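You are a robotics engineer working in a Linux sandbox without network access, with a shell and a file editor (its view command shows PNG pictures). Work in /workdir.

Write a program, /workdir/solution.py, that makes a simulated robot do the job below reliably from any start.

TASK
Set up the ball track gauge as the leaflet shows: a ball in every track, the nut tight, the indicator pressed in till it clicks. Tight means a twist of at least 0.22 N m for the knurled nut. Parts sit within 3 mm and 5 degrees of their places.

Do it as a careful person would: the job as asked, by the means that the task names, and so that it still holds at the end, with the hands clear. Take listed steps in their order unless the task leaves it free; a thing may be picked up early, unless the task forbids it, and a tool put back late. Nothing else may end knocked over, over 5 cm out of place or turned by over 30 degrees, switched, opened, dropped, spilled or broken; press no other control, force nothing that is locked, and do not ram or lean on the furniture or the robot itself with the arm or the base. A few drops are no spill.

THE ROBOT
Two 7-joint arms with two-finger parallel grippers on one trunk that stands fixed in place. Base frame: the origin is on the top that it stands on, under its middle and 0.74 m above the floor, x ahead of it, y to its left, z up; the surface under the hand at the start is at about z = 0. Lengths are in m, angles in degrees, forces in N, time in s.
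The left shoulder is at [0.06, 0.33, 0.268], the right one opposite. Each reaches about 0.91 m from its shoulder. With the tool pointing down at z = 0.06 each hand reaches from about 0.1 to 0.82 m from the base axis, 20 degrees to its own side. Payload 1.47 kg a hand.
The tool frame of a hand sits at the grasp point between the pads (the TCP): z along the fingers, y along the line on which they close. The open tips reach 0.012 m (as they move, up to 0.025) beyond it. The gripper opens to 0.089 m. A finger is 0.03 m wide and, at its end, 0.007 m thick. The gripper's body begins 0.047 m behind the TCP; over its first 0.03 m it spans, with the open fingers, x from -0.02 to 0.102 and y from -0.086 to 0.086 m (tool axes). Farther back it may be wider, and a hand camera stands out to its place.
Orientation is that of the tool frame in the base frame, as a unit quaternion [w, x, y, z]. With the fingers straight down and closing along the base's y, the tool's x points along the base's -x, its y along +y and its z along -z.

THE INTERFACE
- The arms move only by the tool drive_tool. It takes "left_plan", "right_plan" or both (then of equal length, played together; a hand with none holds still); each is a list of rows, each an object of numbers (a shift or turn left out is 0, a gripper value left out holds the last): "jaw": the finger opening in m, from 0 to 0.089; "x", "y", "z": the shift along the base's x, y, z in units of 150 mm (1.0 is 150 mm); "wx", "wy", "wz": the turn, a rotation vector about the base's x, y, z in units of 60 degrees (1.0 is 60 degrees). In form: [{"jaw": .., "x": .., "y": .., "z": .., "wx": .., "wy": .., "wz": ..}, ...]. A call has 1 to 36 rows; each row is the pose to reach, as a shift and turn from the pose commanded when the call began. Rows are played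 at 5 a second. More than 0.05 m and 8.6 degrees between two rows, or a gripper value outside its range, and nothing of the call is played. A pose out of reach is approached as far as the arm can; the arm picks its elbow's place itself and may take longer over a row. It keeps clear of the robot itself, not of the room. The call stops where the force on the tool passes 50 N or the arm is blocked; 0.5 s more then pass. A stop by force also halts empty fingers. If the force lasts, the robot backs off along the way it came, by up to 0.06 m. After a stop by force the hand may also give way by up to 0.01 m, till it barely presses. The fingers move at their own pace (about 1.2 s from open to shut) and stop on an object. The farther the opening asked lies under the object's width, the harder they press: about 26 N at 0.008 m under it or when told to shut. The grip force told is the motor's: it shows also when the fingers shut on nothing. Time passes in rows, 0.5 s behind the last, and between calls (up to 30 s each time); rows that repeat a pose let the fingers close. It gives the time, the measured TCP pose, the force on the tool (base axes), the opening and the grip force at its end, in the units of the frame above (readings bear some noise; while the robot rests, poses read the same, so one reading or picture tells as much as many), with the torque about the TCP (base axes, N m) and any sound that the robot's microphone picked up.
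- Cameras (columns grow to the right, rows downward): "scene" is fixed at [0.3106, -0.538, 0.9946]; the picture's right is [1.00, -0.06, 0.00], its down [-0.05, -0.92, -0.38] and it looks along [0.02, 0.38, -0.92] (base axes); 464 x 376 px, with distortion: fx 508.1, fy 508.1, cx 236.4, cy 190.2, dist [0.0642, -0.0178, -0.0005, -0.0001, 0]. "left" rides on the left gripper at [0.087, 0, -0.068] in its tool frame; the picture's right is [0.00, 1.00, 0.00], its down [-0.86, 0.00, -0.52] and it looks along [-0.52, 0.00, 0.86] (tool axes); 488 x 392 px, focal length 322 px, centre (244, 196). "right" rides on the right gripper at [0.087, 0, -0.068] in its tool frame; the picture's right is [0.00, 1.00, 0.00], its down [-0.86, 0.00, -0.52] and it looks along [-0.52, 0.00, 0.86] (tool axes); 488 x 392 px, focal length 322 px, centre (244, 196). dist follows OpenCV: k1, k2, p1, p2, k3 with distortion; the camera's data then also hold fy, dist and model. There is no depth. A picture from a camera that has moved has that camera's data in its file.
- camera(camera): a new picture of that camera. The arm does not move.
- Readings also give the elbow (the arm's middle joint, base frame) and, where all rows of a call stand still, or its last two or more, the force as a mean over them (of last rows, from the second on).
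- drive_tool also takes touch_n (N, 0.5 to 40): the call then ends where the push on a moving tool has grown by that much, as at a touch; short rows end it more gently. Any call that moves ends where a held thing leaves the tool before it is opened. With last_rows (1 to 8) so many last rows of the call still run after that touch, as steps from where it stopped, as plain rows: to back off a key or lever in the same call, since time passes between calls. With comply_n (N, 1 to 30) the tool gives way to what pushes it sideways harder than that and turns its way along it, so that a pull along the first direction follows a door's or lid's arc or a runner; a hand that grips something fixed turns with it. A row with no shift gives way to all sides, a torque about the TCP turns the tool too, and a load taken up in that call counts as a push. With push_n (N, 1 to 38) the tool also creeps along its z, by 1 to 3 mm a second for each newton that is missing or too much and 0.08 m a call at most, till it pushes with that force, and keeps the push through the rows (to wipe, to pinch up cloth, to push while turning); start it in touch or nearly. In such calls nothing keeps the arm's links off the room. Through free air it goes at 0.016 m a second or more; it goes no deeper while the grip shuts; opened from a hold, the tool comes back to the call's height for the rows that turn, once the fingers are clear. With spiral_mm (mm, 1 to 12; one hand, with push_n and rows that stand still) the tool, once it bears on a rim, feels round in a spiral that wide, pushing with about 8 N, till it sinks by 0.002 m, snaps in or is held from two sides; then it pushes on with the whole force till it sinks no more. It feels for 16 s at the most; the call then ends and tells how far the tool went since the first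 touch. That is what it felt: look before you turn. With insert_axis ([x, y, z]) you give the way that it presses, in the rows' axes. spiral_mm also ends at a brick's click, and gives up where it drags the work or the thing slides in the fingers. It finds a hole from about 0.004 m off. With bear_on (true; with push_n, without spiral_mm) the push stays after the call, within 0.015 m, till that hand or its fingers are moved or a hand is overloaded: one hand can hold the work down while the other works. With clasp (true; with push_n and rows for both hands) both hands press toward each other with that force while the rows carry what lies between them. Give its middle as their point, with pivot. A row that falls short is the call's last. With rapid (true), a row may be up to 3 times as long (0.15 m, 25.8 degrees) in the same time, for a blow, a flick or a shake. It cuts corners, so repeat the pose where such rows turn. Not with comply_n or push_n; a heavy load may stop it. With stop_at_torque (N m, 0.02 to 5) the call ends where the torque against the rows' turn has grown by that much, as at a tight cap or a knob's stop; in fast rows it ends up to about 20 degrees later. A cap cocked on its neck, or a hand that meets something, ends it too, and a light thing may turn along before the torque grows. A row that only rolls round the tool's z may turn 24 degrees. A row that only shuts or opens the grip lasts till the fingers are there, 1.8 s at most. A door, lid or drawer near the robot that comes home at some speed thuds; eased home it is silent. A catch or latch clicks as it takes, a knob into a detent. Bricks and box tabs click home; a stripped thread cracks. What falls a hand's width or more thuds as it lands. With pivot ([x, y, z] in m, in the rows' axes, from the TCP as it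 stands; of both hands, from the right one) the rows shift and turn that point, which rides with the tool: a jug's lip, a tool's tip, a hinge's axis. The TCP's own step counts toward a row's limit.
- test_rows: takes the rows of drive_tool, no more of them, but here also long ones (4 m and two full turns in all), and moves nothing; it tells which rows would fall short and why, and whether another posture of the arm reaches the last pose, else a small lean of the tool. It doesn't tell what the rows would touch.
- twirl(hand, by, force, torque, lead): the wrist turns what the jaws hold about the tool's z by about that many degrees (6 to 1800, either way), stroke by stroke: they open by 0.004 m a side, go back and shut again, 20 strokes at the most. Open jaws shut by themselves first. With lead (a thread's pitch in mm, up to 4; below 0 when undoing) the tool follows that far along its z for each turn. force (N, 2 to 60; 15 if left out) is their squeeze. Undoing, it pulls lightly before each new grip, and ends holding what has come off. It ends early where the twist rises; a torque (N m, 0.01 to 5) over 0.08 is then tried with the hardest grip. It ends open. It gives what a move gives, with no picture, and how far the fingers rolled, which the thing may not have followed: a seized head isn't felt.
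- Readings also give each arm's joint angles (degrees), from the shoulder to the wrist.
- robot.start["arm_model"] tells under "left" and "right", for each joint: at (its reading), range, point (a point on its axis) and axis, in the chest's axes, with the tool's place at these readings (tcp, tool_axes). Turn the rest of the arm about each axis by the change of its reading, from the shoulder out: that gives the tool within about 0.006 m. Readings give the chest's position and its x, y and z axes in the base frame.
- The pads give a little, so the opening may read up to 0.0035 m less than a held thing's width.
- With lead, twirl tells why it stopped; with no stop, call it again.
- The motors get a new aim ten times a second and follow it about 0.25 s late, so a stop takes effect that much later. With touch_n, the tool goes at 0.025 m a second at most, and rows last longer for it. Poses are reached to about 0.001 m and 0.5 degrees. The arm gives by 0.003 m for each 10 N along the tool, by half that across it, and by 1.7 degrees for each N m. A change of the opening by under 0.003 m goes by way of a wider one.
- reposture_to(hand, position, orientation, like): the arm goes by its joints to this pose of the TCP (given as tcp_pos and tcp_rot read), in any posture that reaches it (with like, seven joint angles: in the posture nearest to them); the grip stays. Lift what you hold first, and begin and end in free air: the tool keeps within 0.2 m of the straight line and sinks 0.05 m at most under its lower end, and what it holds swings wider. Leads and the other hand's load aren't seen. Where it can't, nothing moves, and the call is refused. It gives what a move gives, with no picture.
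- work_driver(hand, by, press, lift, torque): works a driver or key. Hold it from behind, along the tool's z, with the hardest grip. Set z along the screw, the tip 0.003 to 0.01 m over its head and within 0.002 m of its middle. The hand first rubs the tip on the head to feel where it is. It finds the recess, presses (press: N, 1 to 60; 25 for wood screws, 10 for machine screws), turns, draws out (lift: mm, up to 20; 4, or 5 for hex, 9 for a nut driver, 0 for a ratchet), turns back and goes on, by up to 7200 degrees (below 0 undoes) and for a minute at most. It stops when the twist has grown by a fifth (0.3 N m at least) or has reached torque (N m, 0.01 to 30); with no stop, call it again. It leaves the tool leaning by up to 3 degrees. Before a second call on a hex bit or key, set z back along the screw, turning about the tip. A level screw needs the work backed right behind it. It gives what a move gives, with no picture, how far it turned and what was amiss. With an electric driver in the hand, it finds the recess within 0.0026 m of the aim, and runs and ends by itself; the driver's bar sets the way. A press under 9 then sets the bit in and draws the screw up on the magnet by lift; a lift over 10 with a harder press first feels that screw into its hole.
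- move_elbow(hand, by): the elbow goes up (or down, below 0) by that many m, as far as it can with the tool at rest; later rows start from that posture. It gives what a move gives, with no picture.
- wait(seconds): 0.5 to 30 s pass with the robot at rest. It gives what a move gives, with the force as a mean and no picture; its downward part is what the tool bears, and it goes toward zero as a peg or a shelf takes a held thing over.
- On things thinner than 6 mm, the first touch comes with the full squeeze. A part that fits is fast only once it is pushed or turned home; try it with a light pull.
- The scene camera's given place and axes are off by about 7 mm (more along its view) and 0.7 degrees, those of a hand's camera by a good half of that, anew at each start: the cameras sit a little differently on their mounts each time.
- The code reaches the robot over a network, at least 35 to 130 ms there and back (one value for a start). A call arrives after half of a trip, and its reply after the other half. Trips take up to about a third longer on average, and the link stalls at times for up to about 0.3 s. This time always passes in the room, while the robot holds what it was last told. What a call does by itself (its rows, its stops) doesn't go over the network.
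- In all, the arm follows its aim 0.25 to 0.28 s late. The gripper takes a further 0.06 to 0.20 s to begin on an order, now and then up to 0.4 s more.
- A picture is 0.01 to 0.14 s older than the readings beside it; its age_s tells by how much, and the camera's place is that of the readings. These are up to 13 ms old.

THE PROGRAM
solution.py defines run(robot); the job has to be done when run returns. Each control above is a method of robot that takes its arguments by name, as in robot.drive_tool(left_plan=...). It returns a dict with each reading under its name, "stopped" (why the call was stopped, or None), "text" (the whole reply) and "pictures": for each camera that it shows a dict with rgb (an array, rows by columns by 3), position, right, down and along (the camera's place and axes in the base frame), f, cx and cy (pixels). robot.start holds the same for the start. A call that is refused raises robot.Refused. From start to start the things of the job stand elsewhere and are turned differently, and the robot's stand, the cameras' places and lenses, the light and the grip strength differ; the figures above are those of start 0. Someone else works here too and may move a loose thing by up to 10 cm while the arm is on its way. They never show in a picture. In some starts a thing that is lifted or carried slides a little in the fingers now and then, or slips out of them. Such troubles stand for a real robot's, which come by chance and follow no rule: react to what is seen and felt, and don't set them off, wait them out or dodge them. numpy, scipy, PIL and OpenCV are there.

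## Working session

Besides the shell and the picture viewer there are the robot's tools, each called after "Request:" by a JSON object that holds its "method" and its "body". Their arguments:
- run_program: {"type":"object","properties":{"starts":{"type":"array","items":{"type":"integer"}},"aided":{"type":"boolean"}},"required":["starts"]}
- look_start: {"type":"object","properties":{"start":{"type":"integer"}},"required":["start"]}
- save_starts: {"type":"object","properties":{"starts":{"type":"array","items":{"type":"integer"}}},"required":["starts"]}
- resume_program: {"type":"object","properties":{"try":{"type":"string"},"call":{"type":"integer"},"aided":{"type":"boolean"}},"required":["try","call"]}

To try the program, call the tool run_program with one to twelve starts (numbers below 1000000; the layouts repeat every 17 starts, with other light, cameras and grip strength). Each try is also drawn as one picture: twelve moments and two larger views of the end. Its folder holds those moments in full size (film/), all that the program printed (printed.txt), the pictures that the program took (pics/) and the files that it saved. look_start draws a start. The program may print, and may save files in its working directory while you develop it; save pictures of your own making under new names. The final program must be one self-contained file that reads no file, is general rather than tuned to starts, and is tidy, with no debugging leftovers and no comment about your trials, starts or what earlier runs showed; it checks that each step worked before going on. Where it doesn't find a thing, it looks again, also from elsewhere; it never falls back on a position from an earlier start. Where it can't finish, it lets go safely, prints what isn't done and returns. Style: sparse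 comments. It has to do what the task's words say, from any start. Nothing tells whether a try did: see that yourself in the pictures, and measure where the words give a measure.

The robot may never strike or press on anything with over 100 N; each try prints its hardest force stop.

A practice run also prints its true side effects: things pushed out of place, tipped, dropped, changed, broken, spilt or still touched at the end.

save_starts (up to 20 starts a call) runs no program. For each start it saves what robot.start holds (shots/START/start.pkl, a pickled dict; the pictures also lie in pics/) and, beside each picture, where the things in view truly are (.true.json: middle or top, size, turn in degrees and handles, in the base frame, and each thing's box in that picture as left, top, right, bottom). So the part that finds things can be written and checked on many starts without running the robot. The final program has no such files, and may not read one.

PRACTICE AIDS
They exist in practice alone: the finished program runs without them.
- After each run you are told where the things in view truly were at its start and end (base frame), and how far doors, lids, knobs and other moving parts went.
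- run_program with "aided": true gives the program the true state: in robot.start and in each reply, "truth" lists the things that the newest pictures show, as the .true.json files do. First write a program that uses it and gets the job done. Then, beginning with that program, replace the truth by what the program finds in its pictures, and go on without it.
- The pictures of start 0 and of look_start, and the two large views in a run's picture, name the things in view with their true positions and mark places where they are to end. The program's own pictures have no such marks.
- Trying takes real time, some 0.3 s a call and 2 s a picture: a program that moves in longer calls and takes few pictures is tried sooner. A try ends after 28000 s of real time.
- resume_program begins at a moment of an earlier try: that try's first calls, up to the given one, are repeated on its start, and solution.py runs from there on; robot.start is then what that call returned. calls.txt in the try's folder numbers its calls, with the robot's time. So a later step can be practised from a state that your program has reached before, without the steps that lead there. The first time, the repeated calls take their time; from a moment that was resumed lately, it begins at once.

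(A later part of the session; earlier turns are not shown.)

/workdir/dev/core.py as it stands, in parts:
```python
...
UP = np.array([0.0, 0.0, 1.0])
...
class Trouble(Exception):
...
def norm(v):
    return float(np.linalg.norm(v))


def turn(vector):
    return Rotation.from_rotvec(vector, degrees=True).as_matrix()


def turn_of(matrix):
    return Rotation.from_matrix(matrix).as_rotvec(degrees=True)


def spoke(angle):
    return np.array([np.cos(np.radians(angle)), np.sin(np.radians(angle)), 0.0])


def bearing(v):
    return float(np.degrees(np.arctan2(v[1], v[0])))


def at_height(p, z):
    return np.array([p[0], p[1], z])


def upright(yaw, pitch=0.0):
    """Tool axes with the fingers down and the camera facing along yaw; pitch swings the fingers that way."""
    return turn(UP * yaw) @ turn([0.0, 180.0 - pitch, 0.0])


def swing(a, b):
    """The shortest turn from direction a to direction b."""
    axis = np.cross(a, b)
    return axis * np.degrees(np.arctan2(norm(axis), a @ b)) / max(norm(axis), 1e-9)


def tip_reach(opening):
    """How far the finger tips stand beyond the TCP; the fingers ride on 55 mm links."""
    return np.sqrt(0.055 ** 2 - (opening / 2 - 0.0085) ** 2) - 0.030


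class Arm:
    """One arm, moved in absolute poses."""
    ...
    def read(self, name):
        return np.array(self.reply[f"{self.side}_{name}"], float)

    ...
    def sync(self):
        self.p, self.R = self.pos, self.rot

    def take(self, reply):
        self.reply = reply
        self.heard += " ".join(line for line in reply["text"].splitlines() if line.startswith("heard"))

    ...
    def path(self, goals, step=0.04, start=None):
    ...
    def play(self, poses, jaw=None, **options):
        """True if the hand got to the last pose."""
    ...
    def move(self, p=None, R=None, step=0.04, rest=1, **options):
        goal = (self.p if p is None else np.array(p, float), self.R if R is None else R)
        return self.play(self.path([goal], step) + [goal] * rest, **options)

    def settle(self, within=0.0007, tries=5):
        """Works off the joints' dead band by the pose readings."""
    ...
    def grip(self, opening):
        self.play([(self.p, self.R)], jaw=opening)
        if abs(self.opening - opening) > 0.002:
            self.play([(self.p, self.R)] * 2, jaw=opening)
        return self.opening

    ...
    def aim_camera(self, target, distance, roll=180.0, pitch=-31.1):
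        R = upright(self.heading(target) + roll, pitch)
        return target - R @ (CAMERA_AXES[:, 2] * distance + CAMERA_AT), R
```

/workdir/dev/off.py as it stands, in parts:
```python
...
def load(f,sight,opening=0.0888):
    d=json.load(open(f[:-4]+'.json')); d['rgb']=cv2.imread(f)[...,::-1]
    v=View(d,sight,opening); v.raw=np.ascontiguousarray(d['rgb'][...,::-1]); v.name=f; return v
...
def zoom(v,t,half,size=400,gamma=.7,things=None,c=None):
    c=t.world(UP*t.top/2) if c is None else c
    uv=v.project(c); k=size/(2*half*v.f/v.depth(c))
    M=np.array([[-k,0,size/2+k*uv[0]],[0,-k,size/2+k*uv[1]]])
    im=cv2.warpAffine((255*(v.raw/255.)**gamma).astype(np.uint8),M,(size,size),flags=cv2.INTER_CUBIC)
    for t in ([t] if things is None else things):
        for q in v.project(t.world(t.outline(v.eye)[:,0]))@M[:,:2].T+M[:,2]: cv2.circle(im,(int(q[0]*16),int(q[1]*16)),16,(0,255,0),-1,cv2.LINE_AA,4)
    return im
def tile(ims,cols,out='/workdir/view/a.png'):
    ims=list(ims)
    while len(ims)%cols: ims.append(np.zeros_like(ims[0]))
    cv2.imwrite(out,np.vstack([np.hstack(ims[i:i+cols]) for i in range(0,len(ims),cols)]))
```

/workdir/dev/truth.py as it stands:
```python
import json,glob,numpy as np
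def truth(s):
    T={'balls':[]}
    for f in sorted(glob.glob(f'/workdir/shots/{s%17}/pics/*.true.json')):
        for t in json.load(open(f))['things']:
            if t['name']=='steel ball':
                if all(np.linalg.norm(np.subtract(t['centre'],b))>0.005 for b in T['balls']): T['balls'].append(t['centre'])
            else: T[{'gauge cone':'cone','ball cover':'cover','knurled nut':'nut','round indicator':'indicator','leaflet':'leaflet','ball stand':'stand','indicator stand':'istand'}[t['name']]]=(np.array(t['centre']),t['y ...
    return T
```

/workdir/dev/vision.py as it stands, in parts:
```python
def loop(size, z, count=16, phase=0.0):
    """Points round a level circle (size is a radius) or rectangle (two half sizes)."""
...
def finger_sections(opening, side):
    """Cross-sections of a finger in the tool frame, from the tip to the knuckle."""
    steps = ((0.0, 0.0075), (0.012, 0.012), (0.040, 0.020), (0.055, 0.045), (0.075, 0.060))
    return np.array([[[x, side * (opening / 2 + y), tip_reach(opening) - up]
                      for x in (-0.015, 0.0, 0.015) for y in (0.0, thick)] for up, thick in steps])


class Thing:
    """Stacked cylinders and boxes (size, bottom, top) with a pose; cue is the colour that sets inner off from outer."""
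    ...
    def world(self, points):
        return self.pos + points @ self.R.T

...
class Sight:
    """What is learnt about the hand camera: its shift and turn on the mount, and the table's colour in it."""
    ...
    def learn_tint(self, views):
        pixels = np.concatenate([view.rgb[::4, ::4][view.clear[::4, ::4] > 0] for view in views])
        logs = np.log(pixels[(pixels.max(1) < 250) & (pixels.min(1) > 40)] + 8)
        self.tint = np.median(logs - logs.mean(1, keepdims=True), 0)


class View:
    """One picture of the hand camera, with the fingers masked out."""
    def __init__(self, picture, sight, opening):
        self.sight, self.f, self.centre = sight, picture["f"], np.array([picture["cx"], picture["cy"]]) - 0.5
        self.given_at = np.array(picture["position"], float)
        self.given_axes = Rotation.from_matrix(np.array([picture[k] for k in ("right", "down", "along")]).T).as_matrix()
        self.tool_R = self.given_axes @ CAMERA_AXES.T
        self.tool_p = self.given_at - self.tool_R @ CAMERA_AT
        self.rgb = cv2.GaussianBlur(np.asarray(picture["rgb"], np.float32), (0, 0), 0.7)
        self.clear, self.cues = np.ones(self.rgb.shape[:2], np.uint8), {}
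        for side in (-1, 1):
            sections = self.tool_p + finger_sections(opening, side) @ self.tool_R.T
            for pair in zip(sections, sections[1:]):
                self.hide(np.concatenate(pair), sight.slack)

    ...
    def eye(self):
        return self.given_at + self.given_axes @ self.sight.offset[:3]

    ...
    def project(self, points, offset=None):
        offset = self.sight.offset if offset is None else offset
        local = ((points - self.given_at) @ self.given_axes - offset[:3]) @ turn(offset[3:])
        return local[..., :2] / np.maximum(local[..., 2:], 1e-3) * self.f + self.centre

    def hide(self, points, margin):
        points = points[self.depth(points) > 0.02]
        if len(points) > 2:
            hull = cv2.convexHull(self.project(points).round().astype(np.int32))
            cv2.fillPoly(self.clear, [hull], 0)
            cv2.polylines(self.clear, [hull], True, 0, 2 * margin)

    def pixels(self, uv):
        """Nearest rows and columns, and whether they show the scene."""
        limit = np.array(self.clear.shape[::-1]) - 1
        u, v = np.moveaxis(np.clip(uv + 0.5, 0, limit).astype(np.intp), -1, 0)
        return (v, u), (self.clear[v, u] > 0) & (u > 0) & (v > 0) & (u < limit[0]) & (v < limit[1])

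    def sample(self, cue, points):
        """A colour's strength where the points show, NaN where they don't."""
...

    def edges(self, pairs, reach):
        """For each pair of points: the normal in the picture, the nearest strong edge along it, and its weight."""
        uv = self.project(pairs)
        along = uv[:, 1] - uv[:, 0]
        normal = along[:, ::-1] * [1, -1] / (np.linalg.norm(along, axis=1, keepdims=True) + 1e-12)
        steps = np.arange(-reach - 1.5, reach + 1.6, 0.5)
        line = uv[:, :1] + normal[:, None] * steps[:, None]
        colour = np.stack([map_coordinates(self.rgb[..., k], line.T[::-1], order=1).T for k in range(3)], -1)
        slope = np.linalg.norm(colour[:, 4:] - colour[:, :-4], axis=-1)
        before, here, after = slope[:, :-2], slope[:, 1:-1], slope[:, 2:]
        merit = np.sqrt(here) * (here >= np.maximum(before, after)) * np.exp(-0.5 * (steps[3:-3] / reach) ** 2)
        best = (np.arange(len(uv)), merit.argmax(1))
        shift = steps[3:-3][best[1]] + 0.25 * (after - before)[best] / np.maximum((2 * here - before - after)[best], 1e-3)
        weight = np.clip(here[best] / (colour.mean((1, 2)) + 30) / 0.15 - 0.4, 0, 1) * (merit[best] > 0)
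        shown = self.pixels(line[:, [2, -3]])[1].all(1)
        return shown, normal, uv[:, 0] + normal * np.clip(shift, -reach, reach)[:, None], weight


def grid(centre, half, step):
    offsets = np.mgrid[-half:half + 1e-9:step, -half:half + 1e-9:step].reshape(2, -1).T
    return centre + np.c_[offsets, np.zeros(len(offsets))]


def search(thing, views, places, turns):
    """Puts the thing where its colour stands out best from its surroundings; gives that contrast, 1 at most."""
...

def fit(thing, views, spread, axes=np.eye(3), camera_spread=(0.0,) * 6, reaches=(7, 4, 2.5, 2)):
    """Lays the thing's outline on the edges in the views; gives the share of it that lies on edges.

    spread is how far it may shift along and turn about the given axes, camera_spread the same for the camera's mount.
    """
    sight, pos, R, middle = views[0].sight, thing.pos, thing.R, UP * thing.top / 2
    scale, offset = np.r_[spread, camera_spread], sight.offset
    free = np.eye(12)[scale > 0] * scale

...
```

```bash
cd /workdir && cat > dev/things.py <<'E'


TRACKS = (69, 111, 189, 231, 309, 351)
TRACK_RADIUS, RING_TOP, POST_TOP = 0.028, 0.044, 0.0875
PEDESTALS = np.array([[x, y, 0.0183] for x in (-0.042, 0.0, 0.042) for y in (-0.021, 0.021)])


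class Part(Thing):
    """A thing to pick up: its width, the height of the finger tips on it, and the height of its foot once in place."""

    def __init__(self, name, width, tips, seat, *shape, **more):
        super().__init__(name, *shape, **more)
        self.width, self.tips, self.seat, self.opening = width, tips, seat, width + 0.022
        self.placed = False


class Ball(Part):
    def __init__(self):
        super().__init__("ball", 0.014, 0.002, 0.033, [(0.007, 0.0, 0.014)], "grey", loop(0.003, 0.008), loop(0.013, 0.007))
        self.opening = 0.030

    def outline(self, eye):
        middle = UP * 0.007
        way = (eye - self.pos) @ self.R - middle
        circle = np.stack([loop(0.007, 0.0, 32), loop(0.007, 0.0, 32, 0.01)], 1)
        return middle + circle @ turn(swing(UP, way / norm(way))).T


class Bench:
    """The things on the table."""

    def __init__(self):
        self.gauge = Thing("gauge", [((0.064, 0.054), 0.0, 0.018), (0.040, 0.018, RING_TOP), (0.006, 0.018, POST_TOP)],
                           "dark", loop((0.056, 0.047), 0.016, 24), loop((0.078, 0.068), 0.008, 24), yaws=range(0, 180, 12))
        self.leaflet = Thing("leaflet", [((0.21, 0.158), -0.002, 0.0)], "grey", loop((0.195, 0.143), 0.0, 40),
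                             loop((0.225, 0.173), 0.0, 40), yaws=range(0, 360, 5), tilt=57.0, level=0.1325)
        self.stand = Thing("ball stand", [((0.066, 0.044), 0.0, 0.010)], "blue", loop((0.059, 0.037), 0.008, 24),
                           loop((0.076, 0.054), 0.005, 24), yaws=range(0, 180, 12))
        self.cone = Part("cone", 0.022, 0.032, 0.018, [(0.028, 0.0, 0.015), (0.0205, 0.015, 0.030), (0.011, 0.030, 0.046)],
                         "gold", loop(0.018, 0.018), loop(0.044, 0.012), rims=[(0.0062, 0.046)])
        self.cover = Part("cover", 0.034, 0.0055, 0.0475, [(0.031, 0.0, 0.002), (0.017, 0.002, 0.021)],
                          "red", loop(0.0145, 0.013), loop(0.029, 0.010), rims=[(0.0114, 0.021)])
        self.nut = Part("nut", 0.0335, 0.005, 0.069, [(0.013, 0.0, 0.004), (0.0166, 0.004, 0.016)],
                        "dark", loop(0.012, 0.012), loop(0.026, 0.009), rims=[(0.006, 0.016)])
        self.indicator = Part("indicator", 0.0406, 0.018, 0.0765, [(0.004, 0.0, 0.016), (0.0203, 0.016, 0.033)],
                              "light", loop(0.013, 0.033), loop(0.026, 0.022), rims=[(0.0185, 0.033)], level=0.014)
        self.balls = [Ball() for _ in TRACKS]
        self.block = Thing("indicator stand", [(0.040, 0.0, 0.026)])
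        self.ears = Thing("gauge's ears", [((0.089, 0.012), 0.0, 0.009)])
        self.mast = Thing("mast", [(0.050, 0.0, 0.10)])
        self.mast.pos = np.zeros(3)

    def things(self, but=()):
        return [thing for thing in (self.gauge, self.leaflet, self.stand, self.cone, self.cover, self.nut, self.indicator,
                                    self.block, self.ears, self.mast, *self.balls) if thing.pos is not None and thing not in but]

    def gap(self, points, but=()):
        return np.min([thing.gap(points) for thing in self.things(but)], 0)

    def track(self, angle, radius=TRACK_RADIUS, z=0.033):
        return self.gauge.world(radius * spoke(angle) + z * UP)
E
cat > dev/task.py <<'E'


SWEEP = ((-10, 0.275), (32, 0.32), (62, 0.42), (-50, 0.30), (95, 0.30), (10, 0.48), (60, 0.58))


class Setback(Trouble):
    """A step went wrong in a way that another try may mend."""


def hand_points(opening):
    """Points on the fingers, the gripper's body and the camera, in the tool frame."""
    sections = np.concatenate([finger_sections(opening, side)[:4, None] for side in (-1, 1)], 1)
    fingers = np.concatenate([a + (b - a) * t for a, b in zip(sections, sections[1:]) for t in (0, 0.33, 0.67)])
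    body = [[x, y, z] for x in np.linspace(-0.02, 0.104, 9) for y in (-0.03, -0.01, 0.01, 0.03) for z in (-0.047, -0.09)]
    return np.vstack([fingers.reshape(-1, 3), body])


class Job:
    def __init__(self, robot):
        self.robot, self.arm, self.sight, self.bench = robot, Arm(robot, "right"), Sight(), Bench()
        self.held, self.hold = None, None

    # Looking

    def look(self):
        view = View(self.robot.camera(camera="right")["pictures"]["right"], self.sight, self.arm.opening)
        self.hide_leaflet([view])
        return view

    def hide_leaflet(self, views):
        leaflet = self.bench.leaflet
        for view in views if leaflet.pos is not None else ():
            view.hide(leaflet.world(loop(leaflet.solids[0][0], 0.0, 80)), 6)

    def look_at(self, target, distance, roll=180.0, pitch=-31.1):
        self.go(*self.arm.aim_camera(target, distance, roll, pitch), rest=2)
        return self.look()

    def sweep_view(self, heading, radius):
        return self.look_at(self.arm.base + radius * spoke(heading), 0.48)

    def spot(self, thing, views, centre, half):
        """Looks for the thing within half of centre; it keeps its old pose if it isn't there."""
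        old, oblong = (thing.pos, thing.R), len(thing.yaws) > 1
        step = max(0.002, min(half / 15, np.abs(thing.outer[:, 0]).max() / (15 if thing is self.bench.leaflet else 7)))
        places = grid(at_height(centre, thing.level), half, step)
        if thing is not self.bench.leaflet:
            fixed = [other for other in (self.bench.gauge, self.bench.ears, self.bench.mast) if other.pos is not None and other is not thing]
            places = places[np.min([other.gap(at_height(centre, 0.004) + (places - centre) * [1, 1, 0]) for other in fixed], 0) > 0.005]
        contrast = search(thing, views, places, [turn(UP * yaw) @ thing.rest for yaw in thing.yaws]) if len(places) else 0.0
        if contrast > 0.3:
            contrast = search(thing, views, grid(thing.pos, 1.5 * step, step / 3),
                              [turn(UP * yaw) @ thing.R for yaw in (range(-6, 7, 2) if oblong else (0,))])
        edges = fit(thing, views, (0.01, 0.01, 0, 0, 0, 5 * oblong)) if contrast > 0.5 else 0.0
        self.note("spot", thing, contrast, edges)
        if edges < 0.35:
            thing.pos, thing.R = old
        elif thing is self.bench.indicator:
            self.bench.block.pos = at_height(thing.pos, 0.0)
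        elif thing is self.bench.stand:
            self.follow_stand(old)
        return edges >= 0.35

    def follow_stand(self, old):
        stand = self.bench.stand
        if old[0] is not None and stand.R[:, 0] @ old[1][:, 0] < 0:
            stand.R = turn(UP * 180) @ stand.R
        for ball, pedestal in zip(self.bench.balls, PEDESTALS):
            if not ball.placed and ball is not self.held:
                ball.pos = stand.world(pedestal)

    def note(self, *what):
        pass

    def survey(self):
        bench, middle = self.bench, self.arm.base + 0.3 * spoke(35)
        views = [self.sweep_view(*aim) for aim in SWEEP[:3]]
        self.sight.learn_tint(views)
        for aim in SWEEP[3:] + (None,):
            if bench.leaflet.pos is None and self.spot(bench.leaflet, views, middle, 0.42):
                self.hide_leaflet(views)
            wanted = (bench.gauge, bench.stand, bench.cone, bench.cover, bench.indicator, bench.nut)
            missing = [thing.name for thing in wanted if thing.pos is None and not self.spot(thing, views, middle, 0.45)]
            if not missing:
                return views
            if aim:
                views.append(self.sweep_view(*aim))
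        raise Trouble("not found: " + ", ".join(missing))

    def measure_gauge(self, far_views):
        """Views from several sides give both the gauge's pose and the way the camera sits on its mount."""
        gauge = self.bench.gauge
        target = gauge.world(UP * 0.03)
        views = [self.look_at(target, *aim) for aim in ((0.22, 260, 0), (0.26, 180, -20), (0.22, 100, 0))]
        edges = fit(gauge, views + far_views, (0.01, 0.01, 0.0005, 0, 0, 3), camera_spread=(0.004,) * 3 + (0.5,) * 3,
                    reaches=(16, 12, 8, 5, 3, 2, 2))
        self.note("gauge", gauge, edges, self.sight.offset)
        if edges < 0.4:
            raise Trouble("the gauge could not be measured")
        self.sight.slack = 4
        spots = np.array([[self.bench.track(angle + flip, 0.032, RING_TOP) for angle in TRACKS] for flip in (0, 180)])
        darkness = np.nanmean([view.sample("dark", spots) for view in views], (0, 2))
        self.note("flip", darkness)
        gauge.R = turn(UP * 180.0 * darkness.argmax()) @ gauge.R
        self.bench.ears.pos, self.bench.ears.R = gauge.pos, gauge.R

    def find(self, thing):
        """Looks round the thing's last place, then over the whole table."""
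        last = at_height(thing.pos, 0.0)
        if self.spot(thing, [self.look_at(last, 0.36, pitch=-10)], last, 0.16):
            return
        for aim in SWEEP:
            if self.spot(thing, [self.sweep_view(*aim)], self.arm.base + aim[1] * spoke(aim[0]), 0.36):
                return
        raise Trouble(f"the {thing.name} is nowhere to be seen")

    # Moving

    def moving_points(self, opening):
        points = hand_points(opening)
        if self.held is None:
            return points
        shell = np.concatenate([loop(size, z, 12) for size, *ends in self.held.solids for z in ends])
        return np.vstack([points, self.hold[0] + shell @ self.hold[1].T])

    def clearance(self, poses, opening, but=()):
        points = self.moving_points(opening)
        return float(self.bench.gap(np.concatenate([p + points @ R.T for p, R in poses]), (self.held, *but)).min())

    def go(self, p, R, jaw=None, rest=1):
        """Up, across and down, no higher than it takes to clear everything."""
        arm, opening = self.arm, max(self.arm.opening, jaw or 0.0)
        depth = -min((self.moving_points(opening) @ axes[2]).min() for axes in (arm.R, R))
        for height in np.array([0.058, 0.08, 0.102, 0.125, 0.16, 0.22, 0.30]) + depth:
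            up, over = (at_height(arm.p, max(arm.p[2], height)), arm.R), (at_height(p, max(p[2], height)), R)
            if self.clearance([up] + arm.path([over], 0.015, up), opening) > 0.011:
                break
        poses = arm.path([up], 0.025) + [up] if up[0][2] > arm.p[2] + 0.002 else []
        poses += arm.path([over], 0.03 if self.held else 0.04, up)
        poses += [over] + arm.path([(p, R)], 0.02, over) if over[0][2] > p[2] + 0.002 else []
        arrived = arm.play(poses + [(p, R)] * rest, jaw)
        self.check_hold()
        return arrived

    def check_hold(self):
        part = self.held
        if part is not None:
            if self.arm.opening < part.width - 0.005:
                self.held = None
                raise Setback(f"the {part.name} slipped out of the fingers")
            part.pos, part.R = self.arm.pos + self.arm.rot @ self.hold[0], self.arm.rot @ self.hold[1]

    def take_hold(self, part, p, R):
        self.held, self.hold = part, (R.T @ (part.pos - p), R.T @ part.R)

    def let_go(self, opening):
        self.held = None
        self.arm.grip(opening)

    # Picking up

    def grasp_point(self, part, R):
        """The TCP's place for a grasp with these tool axes; leaning fingers stand higher by their low corner."""
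        lift = 0.015 * abs(R[2, 0])
        if isinstance(part, Ball):
            tips = part.pos + UP * 0.007 + R[:, 2] * (0.007 - part.tips)
            tips[2] += max(0.0, 0.0015 + lift - tips[2])
        else:
            tips = part.pos + UP * (part.tips + lift) + R[:, 2] * [0.006, 0.006, 0.0]
        return tips - R[:, 2] * tip_reach(part.width)

    def choose_grasp(self, part):
        """The most upright tool axes that the arm reaches with room round the hand."""
        arm, options = self.arm, []
        for lean in (0, 10, 15, 20, 25):
            for roll in range(60, 301, 15) if lean == 0 else range(135, 226, 15):
                R = upright(arm.heading(part.pos) + roll, lean)
                p = self.grasp_point(part, R)
                room = min(self.clearance([(p, R)], opening, (part,)) for opening in (part.opening, part.width))
                if room > 0.001:
                    options.append((lean / 10 + abs(roll - 180) / 90 + 300 * max(0.0, 0.010 - room), p, R))
        for _, p, R in sorted(options, key=lambda option: option[0])[:40]:
            inward = 0.004 * spoke(arm.heading(p) + 180)
            if arm.reaches([(p + UP * 0.08, R), (p + inward, R)]):
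                return R
        raise Trouble(f"the {part.name} lies where the hand can't get at it")

    def sees(self, part, half):
        thing = self.bench.stand if isinstance(part, Ball) else part
        return self.spot(thing, [self.look()], thing.pos, half)

    def pick(self, part):
        arm = self.arm
        R, expected = self.choose_grasp(part), part.pos
        p = self.grasp_point(part, R)
        self.go(at_height(p, 0.092), R, part.opening, rest=2)
        if not self.sees(part, 0.04):
            self.find(self.bench.stand if isinstance(part, Ball) else part)
            raise Setback(f"the {part.name} has been moved")
        if norm(part.pos - expected) > 0.012:
            raise Setback(f"the {part.name} isn't quite where it was seen")
        for _ in range(3):
            p = self.grasp_point(part, R)
            poses = arm.path([(at_height(p, arm.p[2]), R), (p, R)], 0.005)
            if not arm.play(poses + [(p, R)], touch_n=4):
                raise Setback(f"the hand did not get down to the {part.name}")
            arm.settle()
            if not self.sees(part, 0.012):
                raise Setback(f"the {part.name} isn't between the fingers")
            miss = (self.grasp_point(part, R) - arm.pos) @ R
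            self.note("miss", miss * 1e3)
            if abs(miss[0]) < 0.002 and abs(miss[1]) < 0.0015:
                break
        if abs(arm.grip(0.0) - part.width) > 0.003:
            arm.grip(part.opening)
            raise Setback(f"the fingers did not close on the {part.name}")
        part.pos = part.pos - R[:, 1] * ((part.pos - arm.pos) @ R[:, 1])
        self.take_hold(part, arm.pos, arm.rot)
        arm.move(arm.p + UP * 0.02, step=0.005, rest=0)
        self.check_hold()

    def see_hold(self):
        """Measures how the held part sits in the fingers."""
        part, view = self.held, self.look()
        before = self.hold
        part.pos, part.R = view.tool_p + view.tool_R @ self.hold[0], view.tool_R @ self.hold[1]
        edges = fit(part, [view], (0.004, 0.0003, 0.004, 0, 0 if isinstance(part, Ball) else 6, 0), view.tool_R,
                    reaches=(12, 8, 5, 3, 2, 2))
        self.take_hold(part, view.tool_p, view.tool_R)
        self.note("hold", part, edges, (self.hold[0] - before[0]) * 1e3, turn_of(self.hold[1] @ before[1].T))
        self.hold = before

    # Putting in place

    def pose_for(self, foot, yaw):
        """The tool pose that has the held part upright with its foot at this point."""
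        axis = self.hold[1][:, 2]
        R = upright(yaw, np.degrees(np.arctan2(-axis[0], -axis[2])))
        return foot - R @ self.hold[0], R

    def insert(self, part, push, seat):
        arm, gauge = self.arm, self.bench.gauge
        yaw = arm.heading(gauge.pos) + 180
        self.go(*self.pose_for(gauge.world(UP * (POST_TOP + 0.014)), yaw), rest=2)
        self.see_hold()
        arm.move(*self.pose_for(gauge.world(UP * (POST_TOP + 0.006)), yaw))
        arm.settle()
        self.check_hold()
        arm.heard = ""
        arm.play([(arm.p, arm.R)] * 2, push_n=push, spiral_mm=3, insert_axis=[0, 0, -1])
        self.check_hold()
        self.note("inserted", part, (part.pos - gauge.world(UP * seat)) * 1e3, arm.heard)
        self.see_hold()
        if norm(part.pos - gauge.world(UP * seat)) > 0.004:
            raise Trouble(f"the {part.name} did not go down the post")

    def release(self, part):
        self.let_go(part.width + 0.012)
        part.placed = True
        self.arm.move(self.arm.p + UP * 0.04, step=0.01)

    def verify(self, part):
        gauge = self.bench.gauge
        view = self.look()
        part.pos, part.R = gauge.world(UP * part.seat), np.eye(3)
        edges = fit(part, [view], (0.001, 0.001, 0.004, 0, 0, 0))
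        self.note("verify", part, edges, (part.pos - gauge.world(UP * part.seat)) * 1e3)

    def mount(self, part, push):
        self.pick(part)
        self.insert(part, push, part.seat)
        self.release(part)
        self.verify(part)

    def top_view(self):
        return self.look_at(self.bench.gauge.world(UP * RING_TOP), 0.20)

    def load_track(self, ball, angle):
        arm = self.arm
        self.pick(ball)
        track = self.bench.track(angle)
        heading = arm.heading(track)
        yaw = heading + 90 + (bearing(track - self.bench.gauge.pos) - heading - 90) % 180
        R = upright(yaw)
        p = at_height(track - R @ self.hold[0], RING_TOP + 0.004 + tip_reach(ball.width))
        self.go(p + UP * 0.025, R, rest=2)
        self.see_hold()
        if not arm.move(p, step=0.005, touch_n=3):
            raise Trouble("the hand met something over the track")
        arm.settle()
        self.check_hold()
        self.let_go(0.020)
        ball.placed, ball.pos = True, track
        arm.move(p + UP * 0.03, step=0.01, rest=0)
        self.top_view()

    def tighten(self):
        arm, nut = self.arm, self.bench.nut
        self.pick(nut)
        self.insert(nut, 8, nut.seat + 0.004)
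        self.held = None
        for _ in range(5):
            arm.take(self.robot.twirl(hand="right", by=900, force=15, torque=0.3, lead=1.0))
            arm.sync()
            self.note("twirl", arm.reply["stopped"], arm.reply.get("fingers rolled"), arm.pos * 1e3, arm.read("moment"))
            if arm.reply["stopped"]:
                break
        self.release(nut)
        self.verify(nut)

    def attempt(self, step, *arguments):
        for _ in range(6):
            try:
                return step(*arguments)
            except Setback as setback:
                print(f"{setback}; trying again")
        raise Trouble("it kept going wrong")

    def work(self):
        bench, left = self.bench, Arm(self.robot, "left")
        left.move(left.base + 0.22 * spoke(-45) + 0.64 * UP, rest=0)
        self.measure_gauge(self.survey())
        self.attempt(self.mount, bench.cone, 10)
        self.top_view()
        for ball, angle in zip(bench.balls, TRACKS):
            self.attempt(self.load_track, ball, angle)
        self.attempt(self.mount, bench.cover, 8)
        self.attempt(self.tighten)
        self.attempt(self.mount, bench.indicator, 6)
        self.top_view()


def run(robot):
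    job = Job(robot)
    try:
        job.work()
    except (Trouble, robot.Refused) as trouble:
        print(f"Not done: {trouble}")
E
cat > dev/debug.py <<'E'


# ---- development only ----
import pickle, sys, traceback
np.set_printoptions(precision=2, suppress=True, linewidth=200)
LOG, VIEWS, STATE = [], [], {}
NAMES = {'cone': 'gauge cone', 'cover': 'ball cover', 'nut': 'knurled nut', 'indicator': 'round indicator', 'ball': 'steel ball'}


def _fmt(w):
    if isinstance(w, Thing):
        s = f"{w.name} {np.round(w.pos * 1e3, 1) if w.pos is not None else None}"
        T = STATE.get('truth') or []
        T = T['things'] if isinstance(T, dict) else T
        c = [np.array(t['centre']) for t in T if t['name'] == NAMES.get(w.name, w.name)]
        if c and w.pos is not None:
            mid = w.world(UP * w.top / 2)
            s += f" err{np.round((mid - min(c, key=lambda c: norm(c - mid))) * 1e3, 1)}"
        return s
    return f"{w:.2f}" if isinstance(w, float) else str(w)


def _log(*what):
    LOG.append(f"{STATE.get('clock', 0):6.1f} c{STATE.get('calls', 0)} v{len(VIEWS) - 1} " + " ".join(_fmt(w) for w in what))


class _Robot:
    def __init__(self, robot):
        self._r, self.start, self.Refused = robot, robot.start, robot.Refused

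    def __getattr__(self, name):
        def call(**kw):
            reply = getattr(self._r, name)(**kw)
            STATE['calls'] = STATE.get('calls', 0) + 1
            STATE['clock'] = reply.get('clock', STATE.get('clock', 0))
            if name == 'camera':
                STATE['truth'] = reply.get('truth')
                job = STATE['job']
                pic = dict(reply['pictures'][kw['camera']])
                pic['rgb'] = cv2.imencode('.png', np.asarray(pic['rgb'])[..., ::-1])[1]
                stack = [f.name for f in traceback.extract_stack()]
                VIEWS.append(dict(pic=pic, opening=job.arm.opening, truth=reply.get('truth'), offset=job.sight.offset, tint=job.sight.tint,
                                  tag='/'.join(stack[stack.index('_run') + 1 if '_run' in stack else -6:-1]), held=job.held and job.held.name, hold=job.hold,
                                  things=[(t.name, t.pos, t.R) for t in job.bench.things()], call=STATE['calls']))
            else:
                std = ('clock', 'left_', 'right_', 'chest', 'left joints', 'right joints')
                extra = [l for l in reply['text'].split('\n') if l and not l.startswith(std)]
                if extra and (name != 'test_rows' or 'short' in reply['text']):
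                    _log('  ', name, {k: v for k, v in kw.items() if 'plan' not in k} or '', ' | '.join(extra)[:260],
                         *([np.array(reply['right_tcp_pos']) * 1e3, 'F', reply['right_wrist_force'], 'w', reply['right_gripper_width']] if 'right_tcp_pos' in reply else []))
            return reply
        return call


_init, _run, _print = Job.__init__, run, print


def _new(self, robot):
    STATE['job'] = self
    _init(self, robot)


def print(*a):
    _log('PRINT', *a)
    _print(*a)


Job.__init__, Job.note = _new, lambda self, *what: _log(*what)


def run(robot):
    try:
        _run(_Robot(robot))
    except Exception:
        print(traceback.format_exc())
    _print('clock', STATE.get('clock'), 'calls', STATE.get('calls'), 'views', len(VIEWS))
    open('log.txt', 'w').write('\n'.join(LOG) + '\n')
    pickle.dump(VIEWS, open('views.pkl', 'wb'))
E
cat > dev/build.sh <<'E'
#!/bin/bash
cd /workdir; cat dev/core.py dev/vision.py dev/things.py dev/task.py "$@" > solution.py; python3 -c "import ast;ast.parse(open('/workdir/solution.py').read())"
E
chmod +x dev/build.sh && dev/build.sh dev/debug.py && wc solution.py
```

```text
  839  4473 38583 solution.py
```

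Request:
{"method": "run_program", "body": {"starts": [0], "aided": true}}

```text
start 0: the program ran to its end; ended at 99 s after 55 calls; force stops 0; side effects: none; picture: runs/012_start0/film.png
truly, at the start (base frame, m): gauge cone middle [0.213, -0.023, 0.023], turned -111.0 degrees; steel ball middle [0.373, -0.365, 0.025], turned -115.0 degrees; steel ball middle [0.411, -0.383, 0.025], turned -115.0 degrees; steel ball middle [0.449, -0.401, 0.025], turned -115.0 degrees; steel ball middle [0.39, -0.327, 0.025], turned -115.0 degrees; steel ball middle [0.428, -0.345, 0.025], turned -115.0 degrees; steel ball middle [0.466, -0.362, 0.025], turned -115.0 degrees; ball cover middle [0.221, 0.121, 0.011], turned -133.0 degrees; knurled nut middle [0.077, -0.04, 0.008], turned -146.0 degrees; round indicator middle [0.452, -0.18, 0.031], turned -50.0 degrees; leaflet middle [0.534, 0.002, 0.133], turned -50.0 degrees; indicator stand middle [0.452, -0.18, 0.013], turned -50.0 degrees; ball stand middle [0.419, -0.364, 0.01], turned -25.0 degrees
truly, at the end (base frame, m): gauge cone middle [0.213, -0.023, 0.023], turned -111.0 degrees; steel ball middle [0.373, -0.365, 0.025], turned -115.0 degrees; steel ball middle [0.411, -0.383, 0.025], turned -115.0 degrees; steel ball middle [0.449, -0.401, 0.025], turned -115.0 degrees; steel ball middle [0.39, -0.327, 0.025], turned -115.0 degrees; steel ball middle [0.428, -0.345, 0.025], turned -115.0 degrees; steel ball middle [0.466, -0.362, 0.025], turned -115.0 degrees; ball cover middle [0.221, 0.121, 0.011], turned -133.0 degrees; knurled nut middle [0.077, -0.04, 0.008], turned -146.0 degrees; round indicator middle [0.452, -0.18, 0.031], turned -50.0 degrees; indicator stand middle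 [0.452, -0.18, 0.013], turned -50.0 degrees; leaflet middle [0.534, 0.002, 0.133], turned -50.0 degrees; ball stand middle [0.419, -0.364, 0.01], turned -25.0 degrees
the cone isn't between the fingers; trying again
the cone isn't between the fingers; trying again
the cone isn't between the fingers; trying again
the cone isn't between the fingers; trying again
the cone isn't between the fingers; trying again
the cone isn't between the fingers; trying again
Not done: it kept going wrong
clock 98.9 calls 55 views 18
```

```bash
cd /workdir && ls runs/012_start0 && head -40 runs/012_start0/log.txt
```

```text
calls.txt
film
film.png
log.txt
pics
printed.txt
solution.py
views.pkl
  16.2 c8 v2 spot leaflet [525.9  -8.1 132.5] err[ -8.1 -10.1  -0.5] 0.78 0.90
  16.2 c8 v2 spot gauge [ 322.  -156.2    0. ] 0.82 0.83
  16.2 c8 v2 spot ball stand [ 416.4 -365.7    0. ] 0.85 0.93
  16.2 c8 v2 spot cone [213.5 -26.1   0. ] err[ 0.5 -3.1  0. ] 0.87 0.90
  16.2 c8 v2 spot cover [222.  115.4   0. ] err[ 1.  -5.6 -0.5] 0.87 0.55
  16.2 c8 v2 spot indicator [ 448.8 -183.7   14. ] err[-3.2 -3.7 -0.5] 0.89 0.61
  16.2 c8 v2 spot nut [222.7 113.9   0. ] err[145.7 153.9   0. ] 0.78 0.63
  55.0 c14 v5 gauge gauge [ 322.9 -154.3   -0.8] 0.89 [-0.   -0.   -0.   -0.05  0.07 -0.2 ]
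  55.0 c14 v5 flip [-12.54  -9.12]
  61.3 c17 v6 spot cone [214.  -22.8   0. ] err[1.  0.2 0. ] 0.77 0.59
  64.1 c19 v7 spot cone [209.8 -30.7   0. ] err[-3.2 -7.7  0. ] 0.71 0.26
  64.1 c19 v7 PRINT the cone isn't between the fingers; trying again
  66.5 c22 v8 spot cone [213.9 -22.5   0. ] err[0.9 0.5 0. ] 0.77 0.61
  70.2 c25 v9 spot cone [210.2 -31.2   0. ] err[-2.8 -8.2  0. ] 0.71 0.27
  70.2 c25 v9 PRINT the cone isn't between the fingers; trying again
  72.4 c28 v10 spot cone [213.9 -22.4   0. ] err[0.9 0.6 0. ] 0.77 0.57
  77.0 c32 v11 spot cone [210.4 -31.6   0. ] err[-2.6 -8.6  0. ] 0.71 0.25
  77.0 c32 v11 PRINT the cone isn't between the fingers; trying again
  79.3 c35 v12 spot cone [214.  -22.6   0. ] err[1.  0.4 0. ] 0.77 0.58
  82.2 c37 v13 spot cone [210.  -31.4   0. ] err[-3.  -8.4  0. ] 0.71 0.24
  82.2 c37 v13 PRINT the cone isn't between the fingers; trying again
  84.3 c40 v14 spot cone [214.  -22.4   0. ] err[1.  0.6 0. ] 0.77 0.54
  91.4 c47 v15 spot cone [209.8 -31.2   0. ] err[-3.2 -8.2  0. ] 0.71 0.28
  91.4 c47 v15 PRINT the cone isn't between the fingers; trying again
  93.5 c50 v16 spot cone [213.8 -22.4   0. ] err[0.8 0.6 0. ] 0.77 0.57
  98.9 c55 v17 spot cone [210.  -31.3   0. ] err[-3.  -8.3  0. ] 0.71 0.25
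  98.9 c55 v17 PRINT the cone isn't between the fingers; trying again
  98.9 c55 v17 PRINT Not done: it kept going wrong
```

```bash
cd /workdir && python3 - <<'E'
s=open('dev/vision.py').read()
s=s.replace('''    def edges(self, pairs, reach):
        """For each pair of points: the normal in the picture, the nearest strong edge along it, and its weight."""
        uv = self.project(pairs)
        along = uv[:, 1] - uv[:, 0]
        normal = along[:, ::-1] * [1, -1] / (np.linalg.norm(along, axis=1, keepdims=True) + 1e-12)
        steps = np.arange(-reach - 1.5, reach + 1.6, 0.5)
        line = uv[:, :1] + normal[:, None] * steps[:, None]
''','''    def normals(self, pairs):
        along = self.project(pairs[:, 1]) - self.project(pairs[:, 0])
        return along[:, ::-1] * [1, -1] / (np.linalg.norm(along, axis=1, keepdims=True) + 1e-12)

    def edge_strength(self, pairs, shifts):
        """How strong an edge runs along each pair of points after each shift, NaN where it doesn't show."""
        if self.slopes is None:
            logs = np.log(cv2.GaussianBlur(self.rgb, (0, 0), 1.0) + 25)
            self.slopes = np.stack(np.gradient(logs, axis=(1, 0)), -1)
        index, shown = self.pixels(self.project(pairs[:, 0] + shifts[:, None]))
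        slopes, normal = self.slopes[index], self.normals(pairs)[:, None]
        across = np.linalg.norm((slopes * normal).sum(-1), axis=-1)
        along = np.linalg.norm((slopes * normal[..., ::-1] * [1, -1]).sum(-1), axis=-1)
        return np.where(shown, np.tanh(np.maximum(across - 1.5 * along, 0) / 0.07), np.nan)

    def edges(self, pairs, reach):
        """For each pair of points: the normal in the picture, the nearest strong edge along it, and its weight."""
        uv, normal = self.project(pairs[:, 0]), self.normals(pairs)
        steps = np.arange(-reach - 1.5, reach + 1.6, 0.5)
        line = uv[:, None] + normal[:, None] * steps[:, None]
''').replace("uv[:, 0] + normal * np.clip","uv + normal * np.clip").replace("self.clear, self.cues = np.ones(self.rgb.shape[:2], np.uint8), {}","self.clear, self.cues, self.slopes = np.ones(self.rgb.shape[:2], np.uint8), {}, None")
s=s.replace('''def fit(thing''','''def align(thing, views, shifts):
    """Shifts the thing to where its outline meets the most edges; gives their mean strength."""
    strength = np.hstack([view.edge_strength(thing.world(thing.outline(view.eye)), shifts) for view in views])
    score = np.nansum(strength, 1) / (np.isfinite(strength).sum(1) + 0.1 * strength.shape[1] + 1)
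    thing.pos = thing.pos + shifts[score.argmax()]
    return float(score.max())


def fit(thing''').replace("reaches=(7, 4, 2.5, 2)","reaches=(4, 2.5, 2)")
open('dev/vision.py','w').write(s)
s=open('dev/off.py').read()
s+='''
import pickle
def rec(run):
    return pickle.load(open(glob.glob(f'/workdir/runs/{run}*/views.pkl')[0],'rb'))
def view_of(r,offset=None,slack=4):
    S=Sight(); S.offset=np.array(r['offset'] if offset is None else offset); S.tint=r['tint']; S.slack=slack
    d=dict(r['pic']); raw=cv2.imdecode(d['rgb'],1); d['rgb']=raw[...,::-1]
    v=View(d,S,r['opening']); v.raw=raw; v.rec=r; return v
def true_of(r,name):
    T=r['truth'] or []; T=T['things'] if isinstance(T,dict) else T
    name={'cone': 'gauge cone', 'cover': 'ball cover', 'nut': 'knurled nut', 'indicator': 'round indicator', 'ball': 'steel ball'}.get(name,name)
    return [t for t in T if t['name']==name]
def label(im,text):
    im=np.ascontiguousarray(im); cv2.putText(im,text,(3,14),0,0.45,(0,255,255),1); return im
'''
open('dev/off.py','w').write(s)
E
cat > dev/m8.py <<'E'
exec(open('/workdir/dev/off.py').read())
R=rec('012'); B=Bench(); ims=[]
print(R[6]['offset']*[1e3,1e3,1e3,1,1,1])
for i in (6,7):
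    v=view_of(R[i]); t=B.cone; t.pos=np.array([.210,-.031,0]); t0=time.time()
    a=align(t,[v],grid(np.zeros(3),0.012,0.001)); p=t.pos; q=fit(t,[v],(.01,.01,0,0,0,0))
    print(a,p*1e3,q,t.pos*1e3,time.time()-t0); ims.append(zoom(v,t,.04,500))
g=B.gauge; _,g.pos,g.R=R[6]['things'][0]
for i in (3,4,5,1):
    v=view_of(R[i],R[6]['offset']); ims.append(zoom(v,g,.09,500))
tile(ims,3)
E
python3 dev/m8.py
```

```text
[-1.76 -2.11 -4.05 -0.05  0.07 -0.2 ]
0.5959684228960493 [214. -22.   0.] 0.5615066289901733 [214.   -22.69   0.  ] 0.15264296531677246
0.48085913451369827 [214. -21.   0.] 0.3636806309223175 [214.01 -21.85   0.  ] 0.18063831329345703
```

View /workdir/view/a.png

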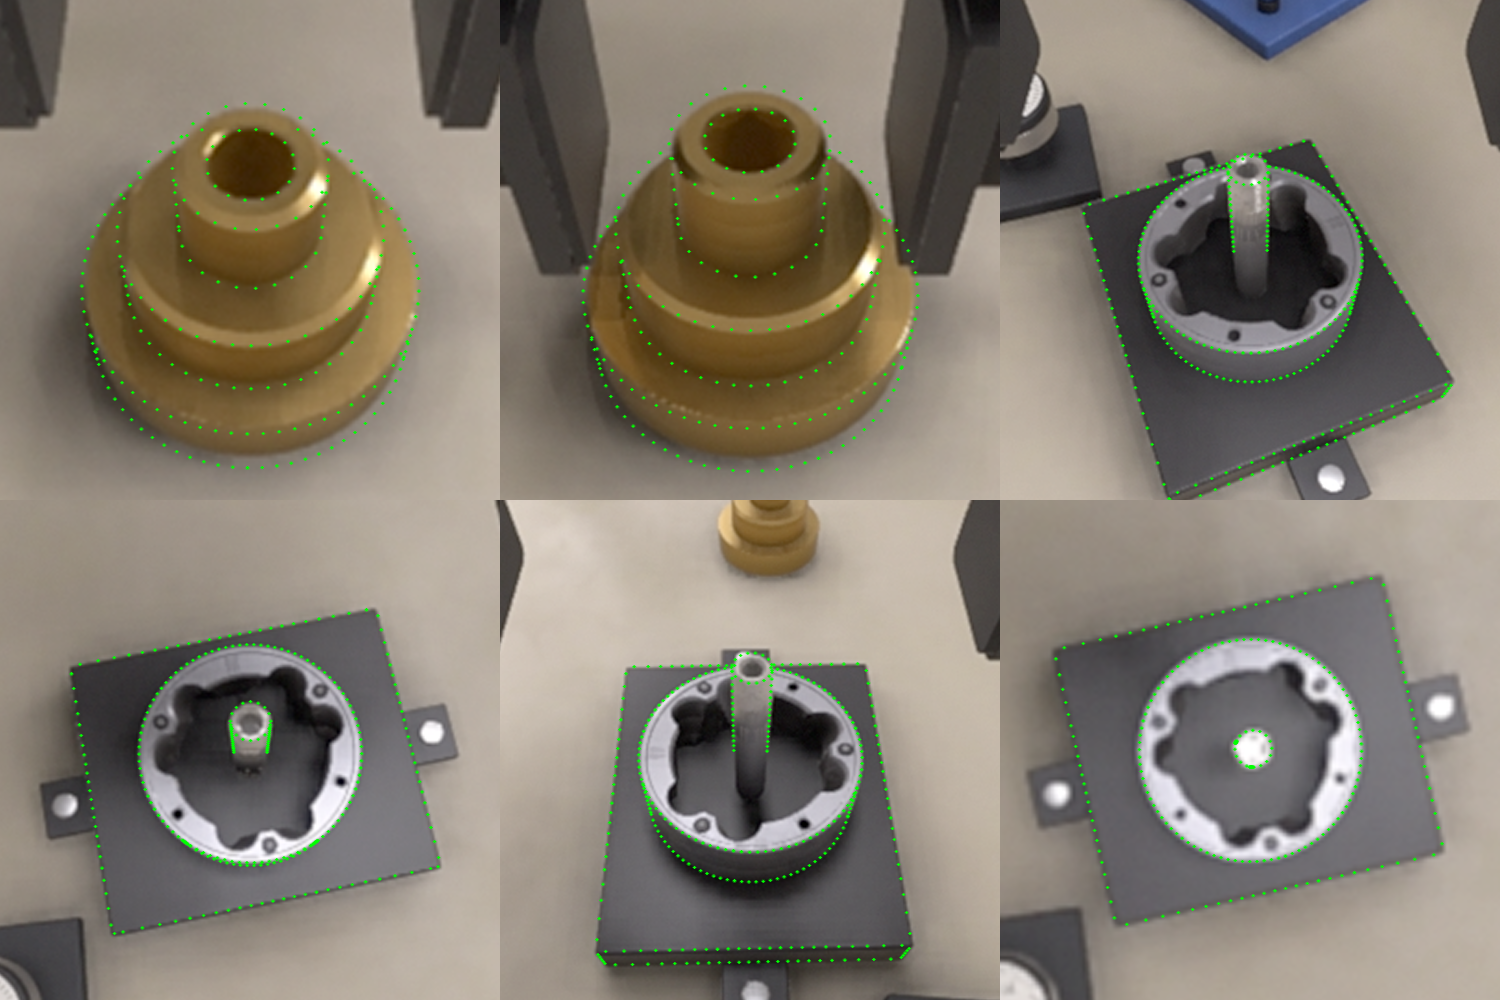

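```bash
cd /workdir && python3 - <<'E'
s=open('dev/task.py').read()
a=s.index('    def spot('); b=s.index('    def follow_stand')
s=s[:a]+'''    def spot(self, thing, views, centre, half):
        """Looks for the thing within half of centre; it keeps its old pose if it isn't there."""
        old, oblong, size = (thing.pos, thing.R), len(thing.yaws) > 1, np.abs(thing.outer[:, 0]).max()
        step = min(size / 7, 0.015, half / 6)
        places = grid(at_height(centre, thing.level), half, step)
        places = places[self.bench.gap(places * [1, 1, 0] + UP * 0.004, self.bench.company(thing)) > 0.005]
        contrast = search(thing, views, places, [turn(UP * yaw) @ thing.rest for yaw in thing.yaws]) if len(places) else 0.0
        edges = 0.0
        if contrast > 0.4:
            if oblong:
                search(thing, views, grid(thing.pos, 1.5 * step, step / 3), [turn(UP * yaw) @ thing.R for yaw in range(-6, 7, 2)])
            align(thing, views, grid(np.zeros(3), 0.014, 0.001))
            edges = fit(thing, views, (0.01, 0.01, 0, 0, 0, 5 * oblong), reaches=(7, 4, 2.5, 2) if oblong else (3, 2))
        self.note("spot", thing, contrast, edges)
        if edges < 0.25:
            thing.pos, thing.R = old
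        elif thing is self.bench.indicator:
            self.bench.block.pos = at_height(thing.pos, 0.0)
        elif thing is self.bench.stand:
            self.follow_stand(old)
        return edges >= 0.25

'''+s[b:]
open('dev/task.py','w').write(s)
s=open('dev/things.py').read()
s=s.replace('''    def gap(self, points, but=()):''','''    def company(self, thing):
        """The thing and what shares its place."""
        return (thing, *self.balls) + {self.indicator: (self.block,), self.gauge: (self.ears,)}.get(thing, ())

    def gap(self, points, but=()):''')
open('dev/things.py','w').write(s)
E
dev/build.sh dev/debug.py
```

```text
(no output)
```

Request:
{"method": "run_program", "body": {"starts": [0,4,13], "aided": true}}

```text
start 0: the program ran to its end; ended at 249 s after 142 calls; force stops 0; side effects: bg plug is still touched; bg ball4 is still touched; picture: runs/013_start0/film.png
truly, at the start (base frame, m): gauge cone middle [0.213, -0.023, 0.023], turned -111.0 degrees; steel ball middle [0.373, -0.365, 0.025], turned -115.0 degrees; steel ball middle [0.411, -0.383, 0.025], turned -115.0 degrees; steel ball middle [0.449, -0.401, 0.025], turned -115.0 degrees; steel ball middle [0.39, -0.327, 0.025], turned -115.0 degrees; steel ball middle [0.428, -0.345, 0.025], turned -115.0 degrees; steel ball middle [0.466, -0.362, 0.025], turned -115.0 degrees; ball cover middle [0.221, 0.121, 0.011], turned -133.0 degrees; knurled nut middle [0.077, -0.04, 0.008], turned -146.0 degrees; round indicator middle [0.452, -0.18, 0.031], turned -50.0 degrees; leaflet middle [0.534, 0.002, 0.133], turned -50.0 degrees; indicator stand middle [0.452, -0.18, 0.013], turned -50.0 degrees; ball stand middle [0.419, -0.364, 0.01], turned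 -25.0 degrees
truly, at the end (base frame, m): gauge cone middle [0.323, -0.153, 0.041], turned -146.0 degrees; steel ball middle [0.373, -0.365, 0.025], turned -115.0 degrees; steel ball middle [0.296, -0.157, 0.04], turned -106.0 degrees; steel ball middle [0.333, -0.128, 0.04], turned -28.0 degrees; steel ball middle [0.301, -0.136, 0.04], turned -148.0 degrees; steel ball middle [0.349, -0.143, 0.04], turned -69.0 degrees; ball cover middle [0.221, 0.121, 0.011], turned -133.0 degrees; knurled nut middle [0.077, -0.04, 0.008], turned -146.0 degrees; round indicator middle [0.452, -0.18, 0.031], turned -50.0 degrees; indicator stand middle [0.452, -0.18, 0.013], turned -50.0 degrees; ball stand middle [0.419, -0.364, 0.01], turned -25.0 degrees; leaflet middle [0.534, 0.002, 0.133], turned -50.0 degrees
the cone slipped out of the fingers; trying again
the cone isn't quite where it was seen; trying again
Not done: the hand met something over the track
clock 248.8 calls 142 views 36

start 4: the program ran to its end; ended at 111 s after 59 calls; force stops 0; side effects: bg plug is still touched; bg ball6 is still touched; picture: runs/013_start4/film.png
truly, at the start (base frame, m): steel ball middle [0.337, -0.35, 0.025], turned -111.0 degrees; steel ball middle [0.376, -0.365, 0.025], turned -111.0 degrees; steel ball middle [0.416, -0.38, 0.025], turned -111.0 degrees; steel ball middle [0.352, -0.31, 0.025], turned -111.0 degrees; steel ball middle [0.392, -0.325, 0.025], turned -111.0 degrees; steel ball middle [0.431, -0.341, 0.025], turned -111.0 degrees; ball cover middle [0.174, 0.083, 0.011], turned -157.0 degrees; knurled nut middle [0.153, -0.082, 0.008], turned -172.0 degrees; round indicator middle [0.433, -0.22, 0.031], turned -17.0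 degrees; leaflet middle [0.571, -0.011, 0.133], turned -47.0 degrees; indicator stand middle [0.433, -0.22, 0.013], turned -17.0 degrees; ball stand middle [0.384, -0.345, 0.01], turned -21.0 degrees
truly, at the end (base frame, m): gauge cone middle [0.323, -0.154, 0.041], turned -109.0 degrees; steel ball middle [0.337, -0.35, 0.025], turned -111.0 degrees; steel ball middle [0.377, -0.365, 0.025], turned -111.0 degrees; steel ball middle [0.416, -0.38, 0.025], turned -111.0 degrees; steel ball middle [0.352, -0.31, 0.025], turned -111.0 degrees; steel ball middle [0.392, -0.325, 0.025], turned -111.0 degrees; steel ball middle [0.35, -0.14, 0.053], turned -55.0 degrees; ball cover middle [0.174, 0.083, 0.011], turned -157.0 degrees; knurled nut middle [0.153, -0.082, 0.008], turned -172.0 degrees; round indicator middle [0.433, -0.22, 0.031], turned -17.0 degrees; indicator stand middle [0.433, -0.22, 0.013], turned -17.0 degrees; ball stand middle [0.384, -0.345, 0.01], turned -21.0 degrees; leaflet middle [0.571, -0.011, 0.133], turned -47.0 degrees
Not done: the hand met something over the track
clock 110.6 calls 59 views 15

start 13: the program ran to its end; ended at 168 s after 105 calls; force stops 0; side effects: bg plug is still touched; bg ball5 is still touched; picture: runs/013_start13/film.png
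truly, at the start (base frame, m): gauge cone middle [0.215, -0.045, 0.023], turned 168.0 degrees; steel ball middle [0.174, -0.321, 0.025], turned -174.0 degrees; steel ball middle [0.178, -0.362, 0.025], turned -174.0 degrees; steel ball middle [0.183, -0.404, 0.025], turned -174.0 degrees; steel ball middle [0.216, -0.316, 0.025], turned -174.0 degrees; steel ball middle [0.22, -0.358, 0.025], turned -174.0 degrees; steel ball middle [0.225, -0.4, 0.025], turned -174.0 degrees; ball cover middle [0.181, 0.081, 0.011], turned 154.0 degrees; knurled nut middle [0.095, 0.064, 0.008], turned 149.0 degrees; round indicator middle [0.408, -0.384, 0.031], turned -90.0 degrees; leaflet middle [0.52, -0.115, 0.133], turned -88.0 degrees
truly, at the end (base frame, m): gauge cone middle [0.27, -0.187, 0.041], turned 142.0 degrees; steel ball middle [0.174, -0.321, 0.025], turned -174.0 degrees; steel ball middle [0.179, -0.362, 0.025], turned -174.0 degrees; steel ball middle [0.296, -0.176, 0.04], turned -85.0 degrees; steel ball middle [0.216, -0.316, 0.025], turned -174.0 degrees; steel ball middle [0.266, -0.161, 0.055], turned -80.0 degrees; ball cover middle [0.181, 0.081, 0.011], turned 154.0 degrees; knurled nut middle [0.095, 0.064, 0.008], turned 149.0 degrees; round indicator middle [0.408, -0.384, 0.031], turned -90.0 degrees; ball stand middle [0.199, -0.36, 0.01], turned -84.0 degrees; leaflet middle [0.52, -0.115, 0.133], turned -88.0 degrees; indicator stand middle [0.408, -0.384, 0.013], turned -90.0 degrees
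Not done: the hand met something over the track
clock 167.9 calls 105 views 24
```

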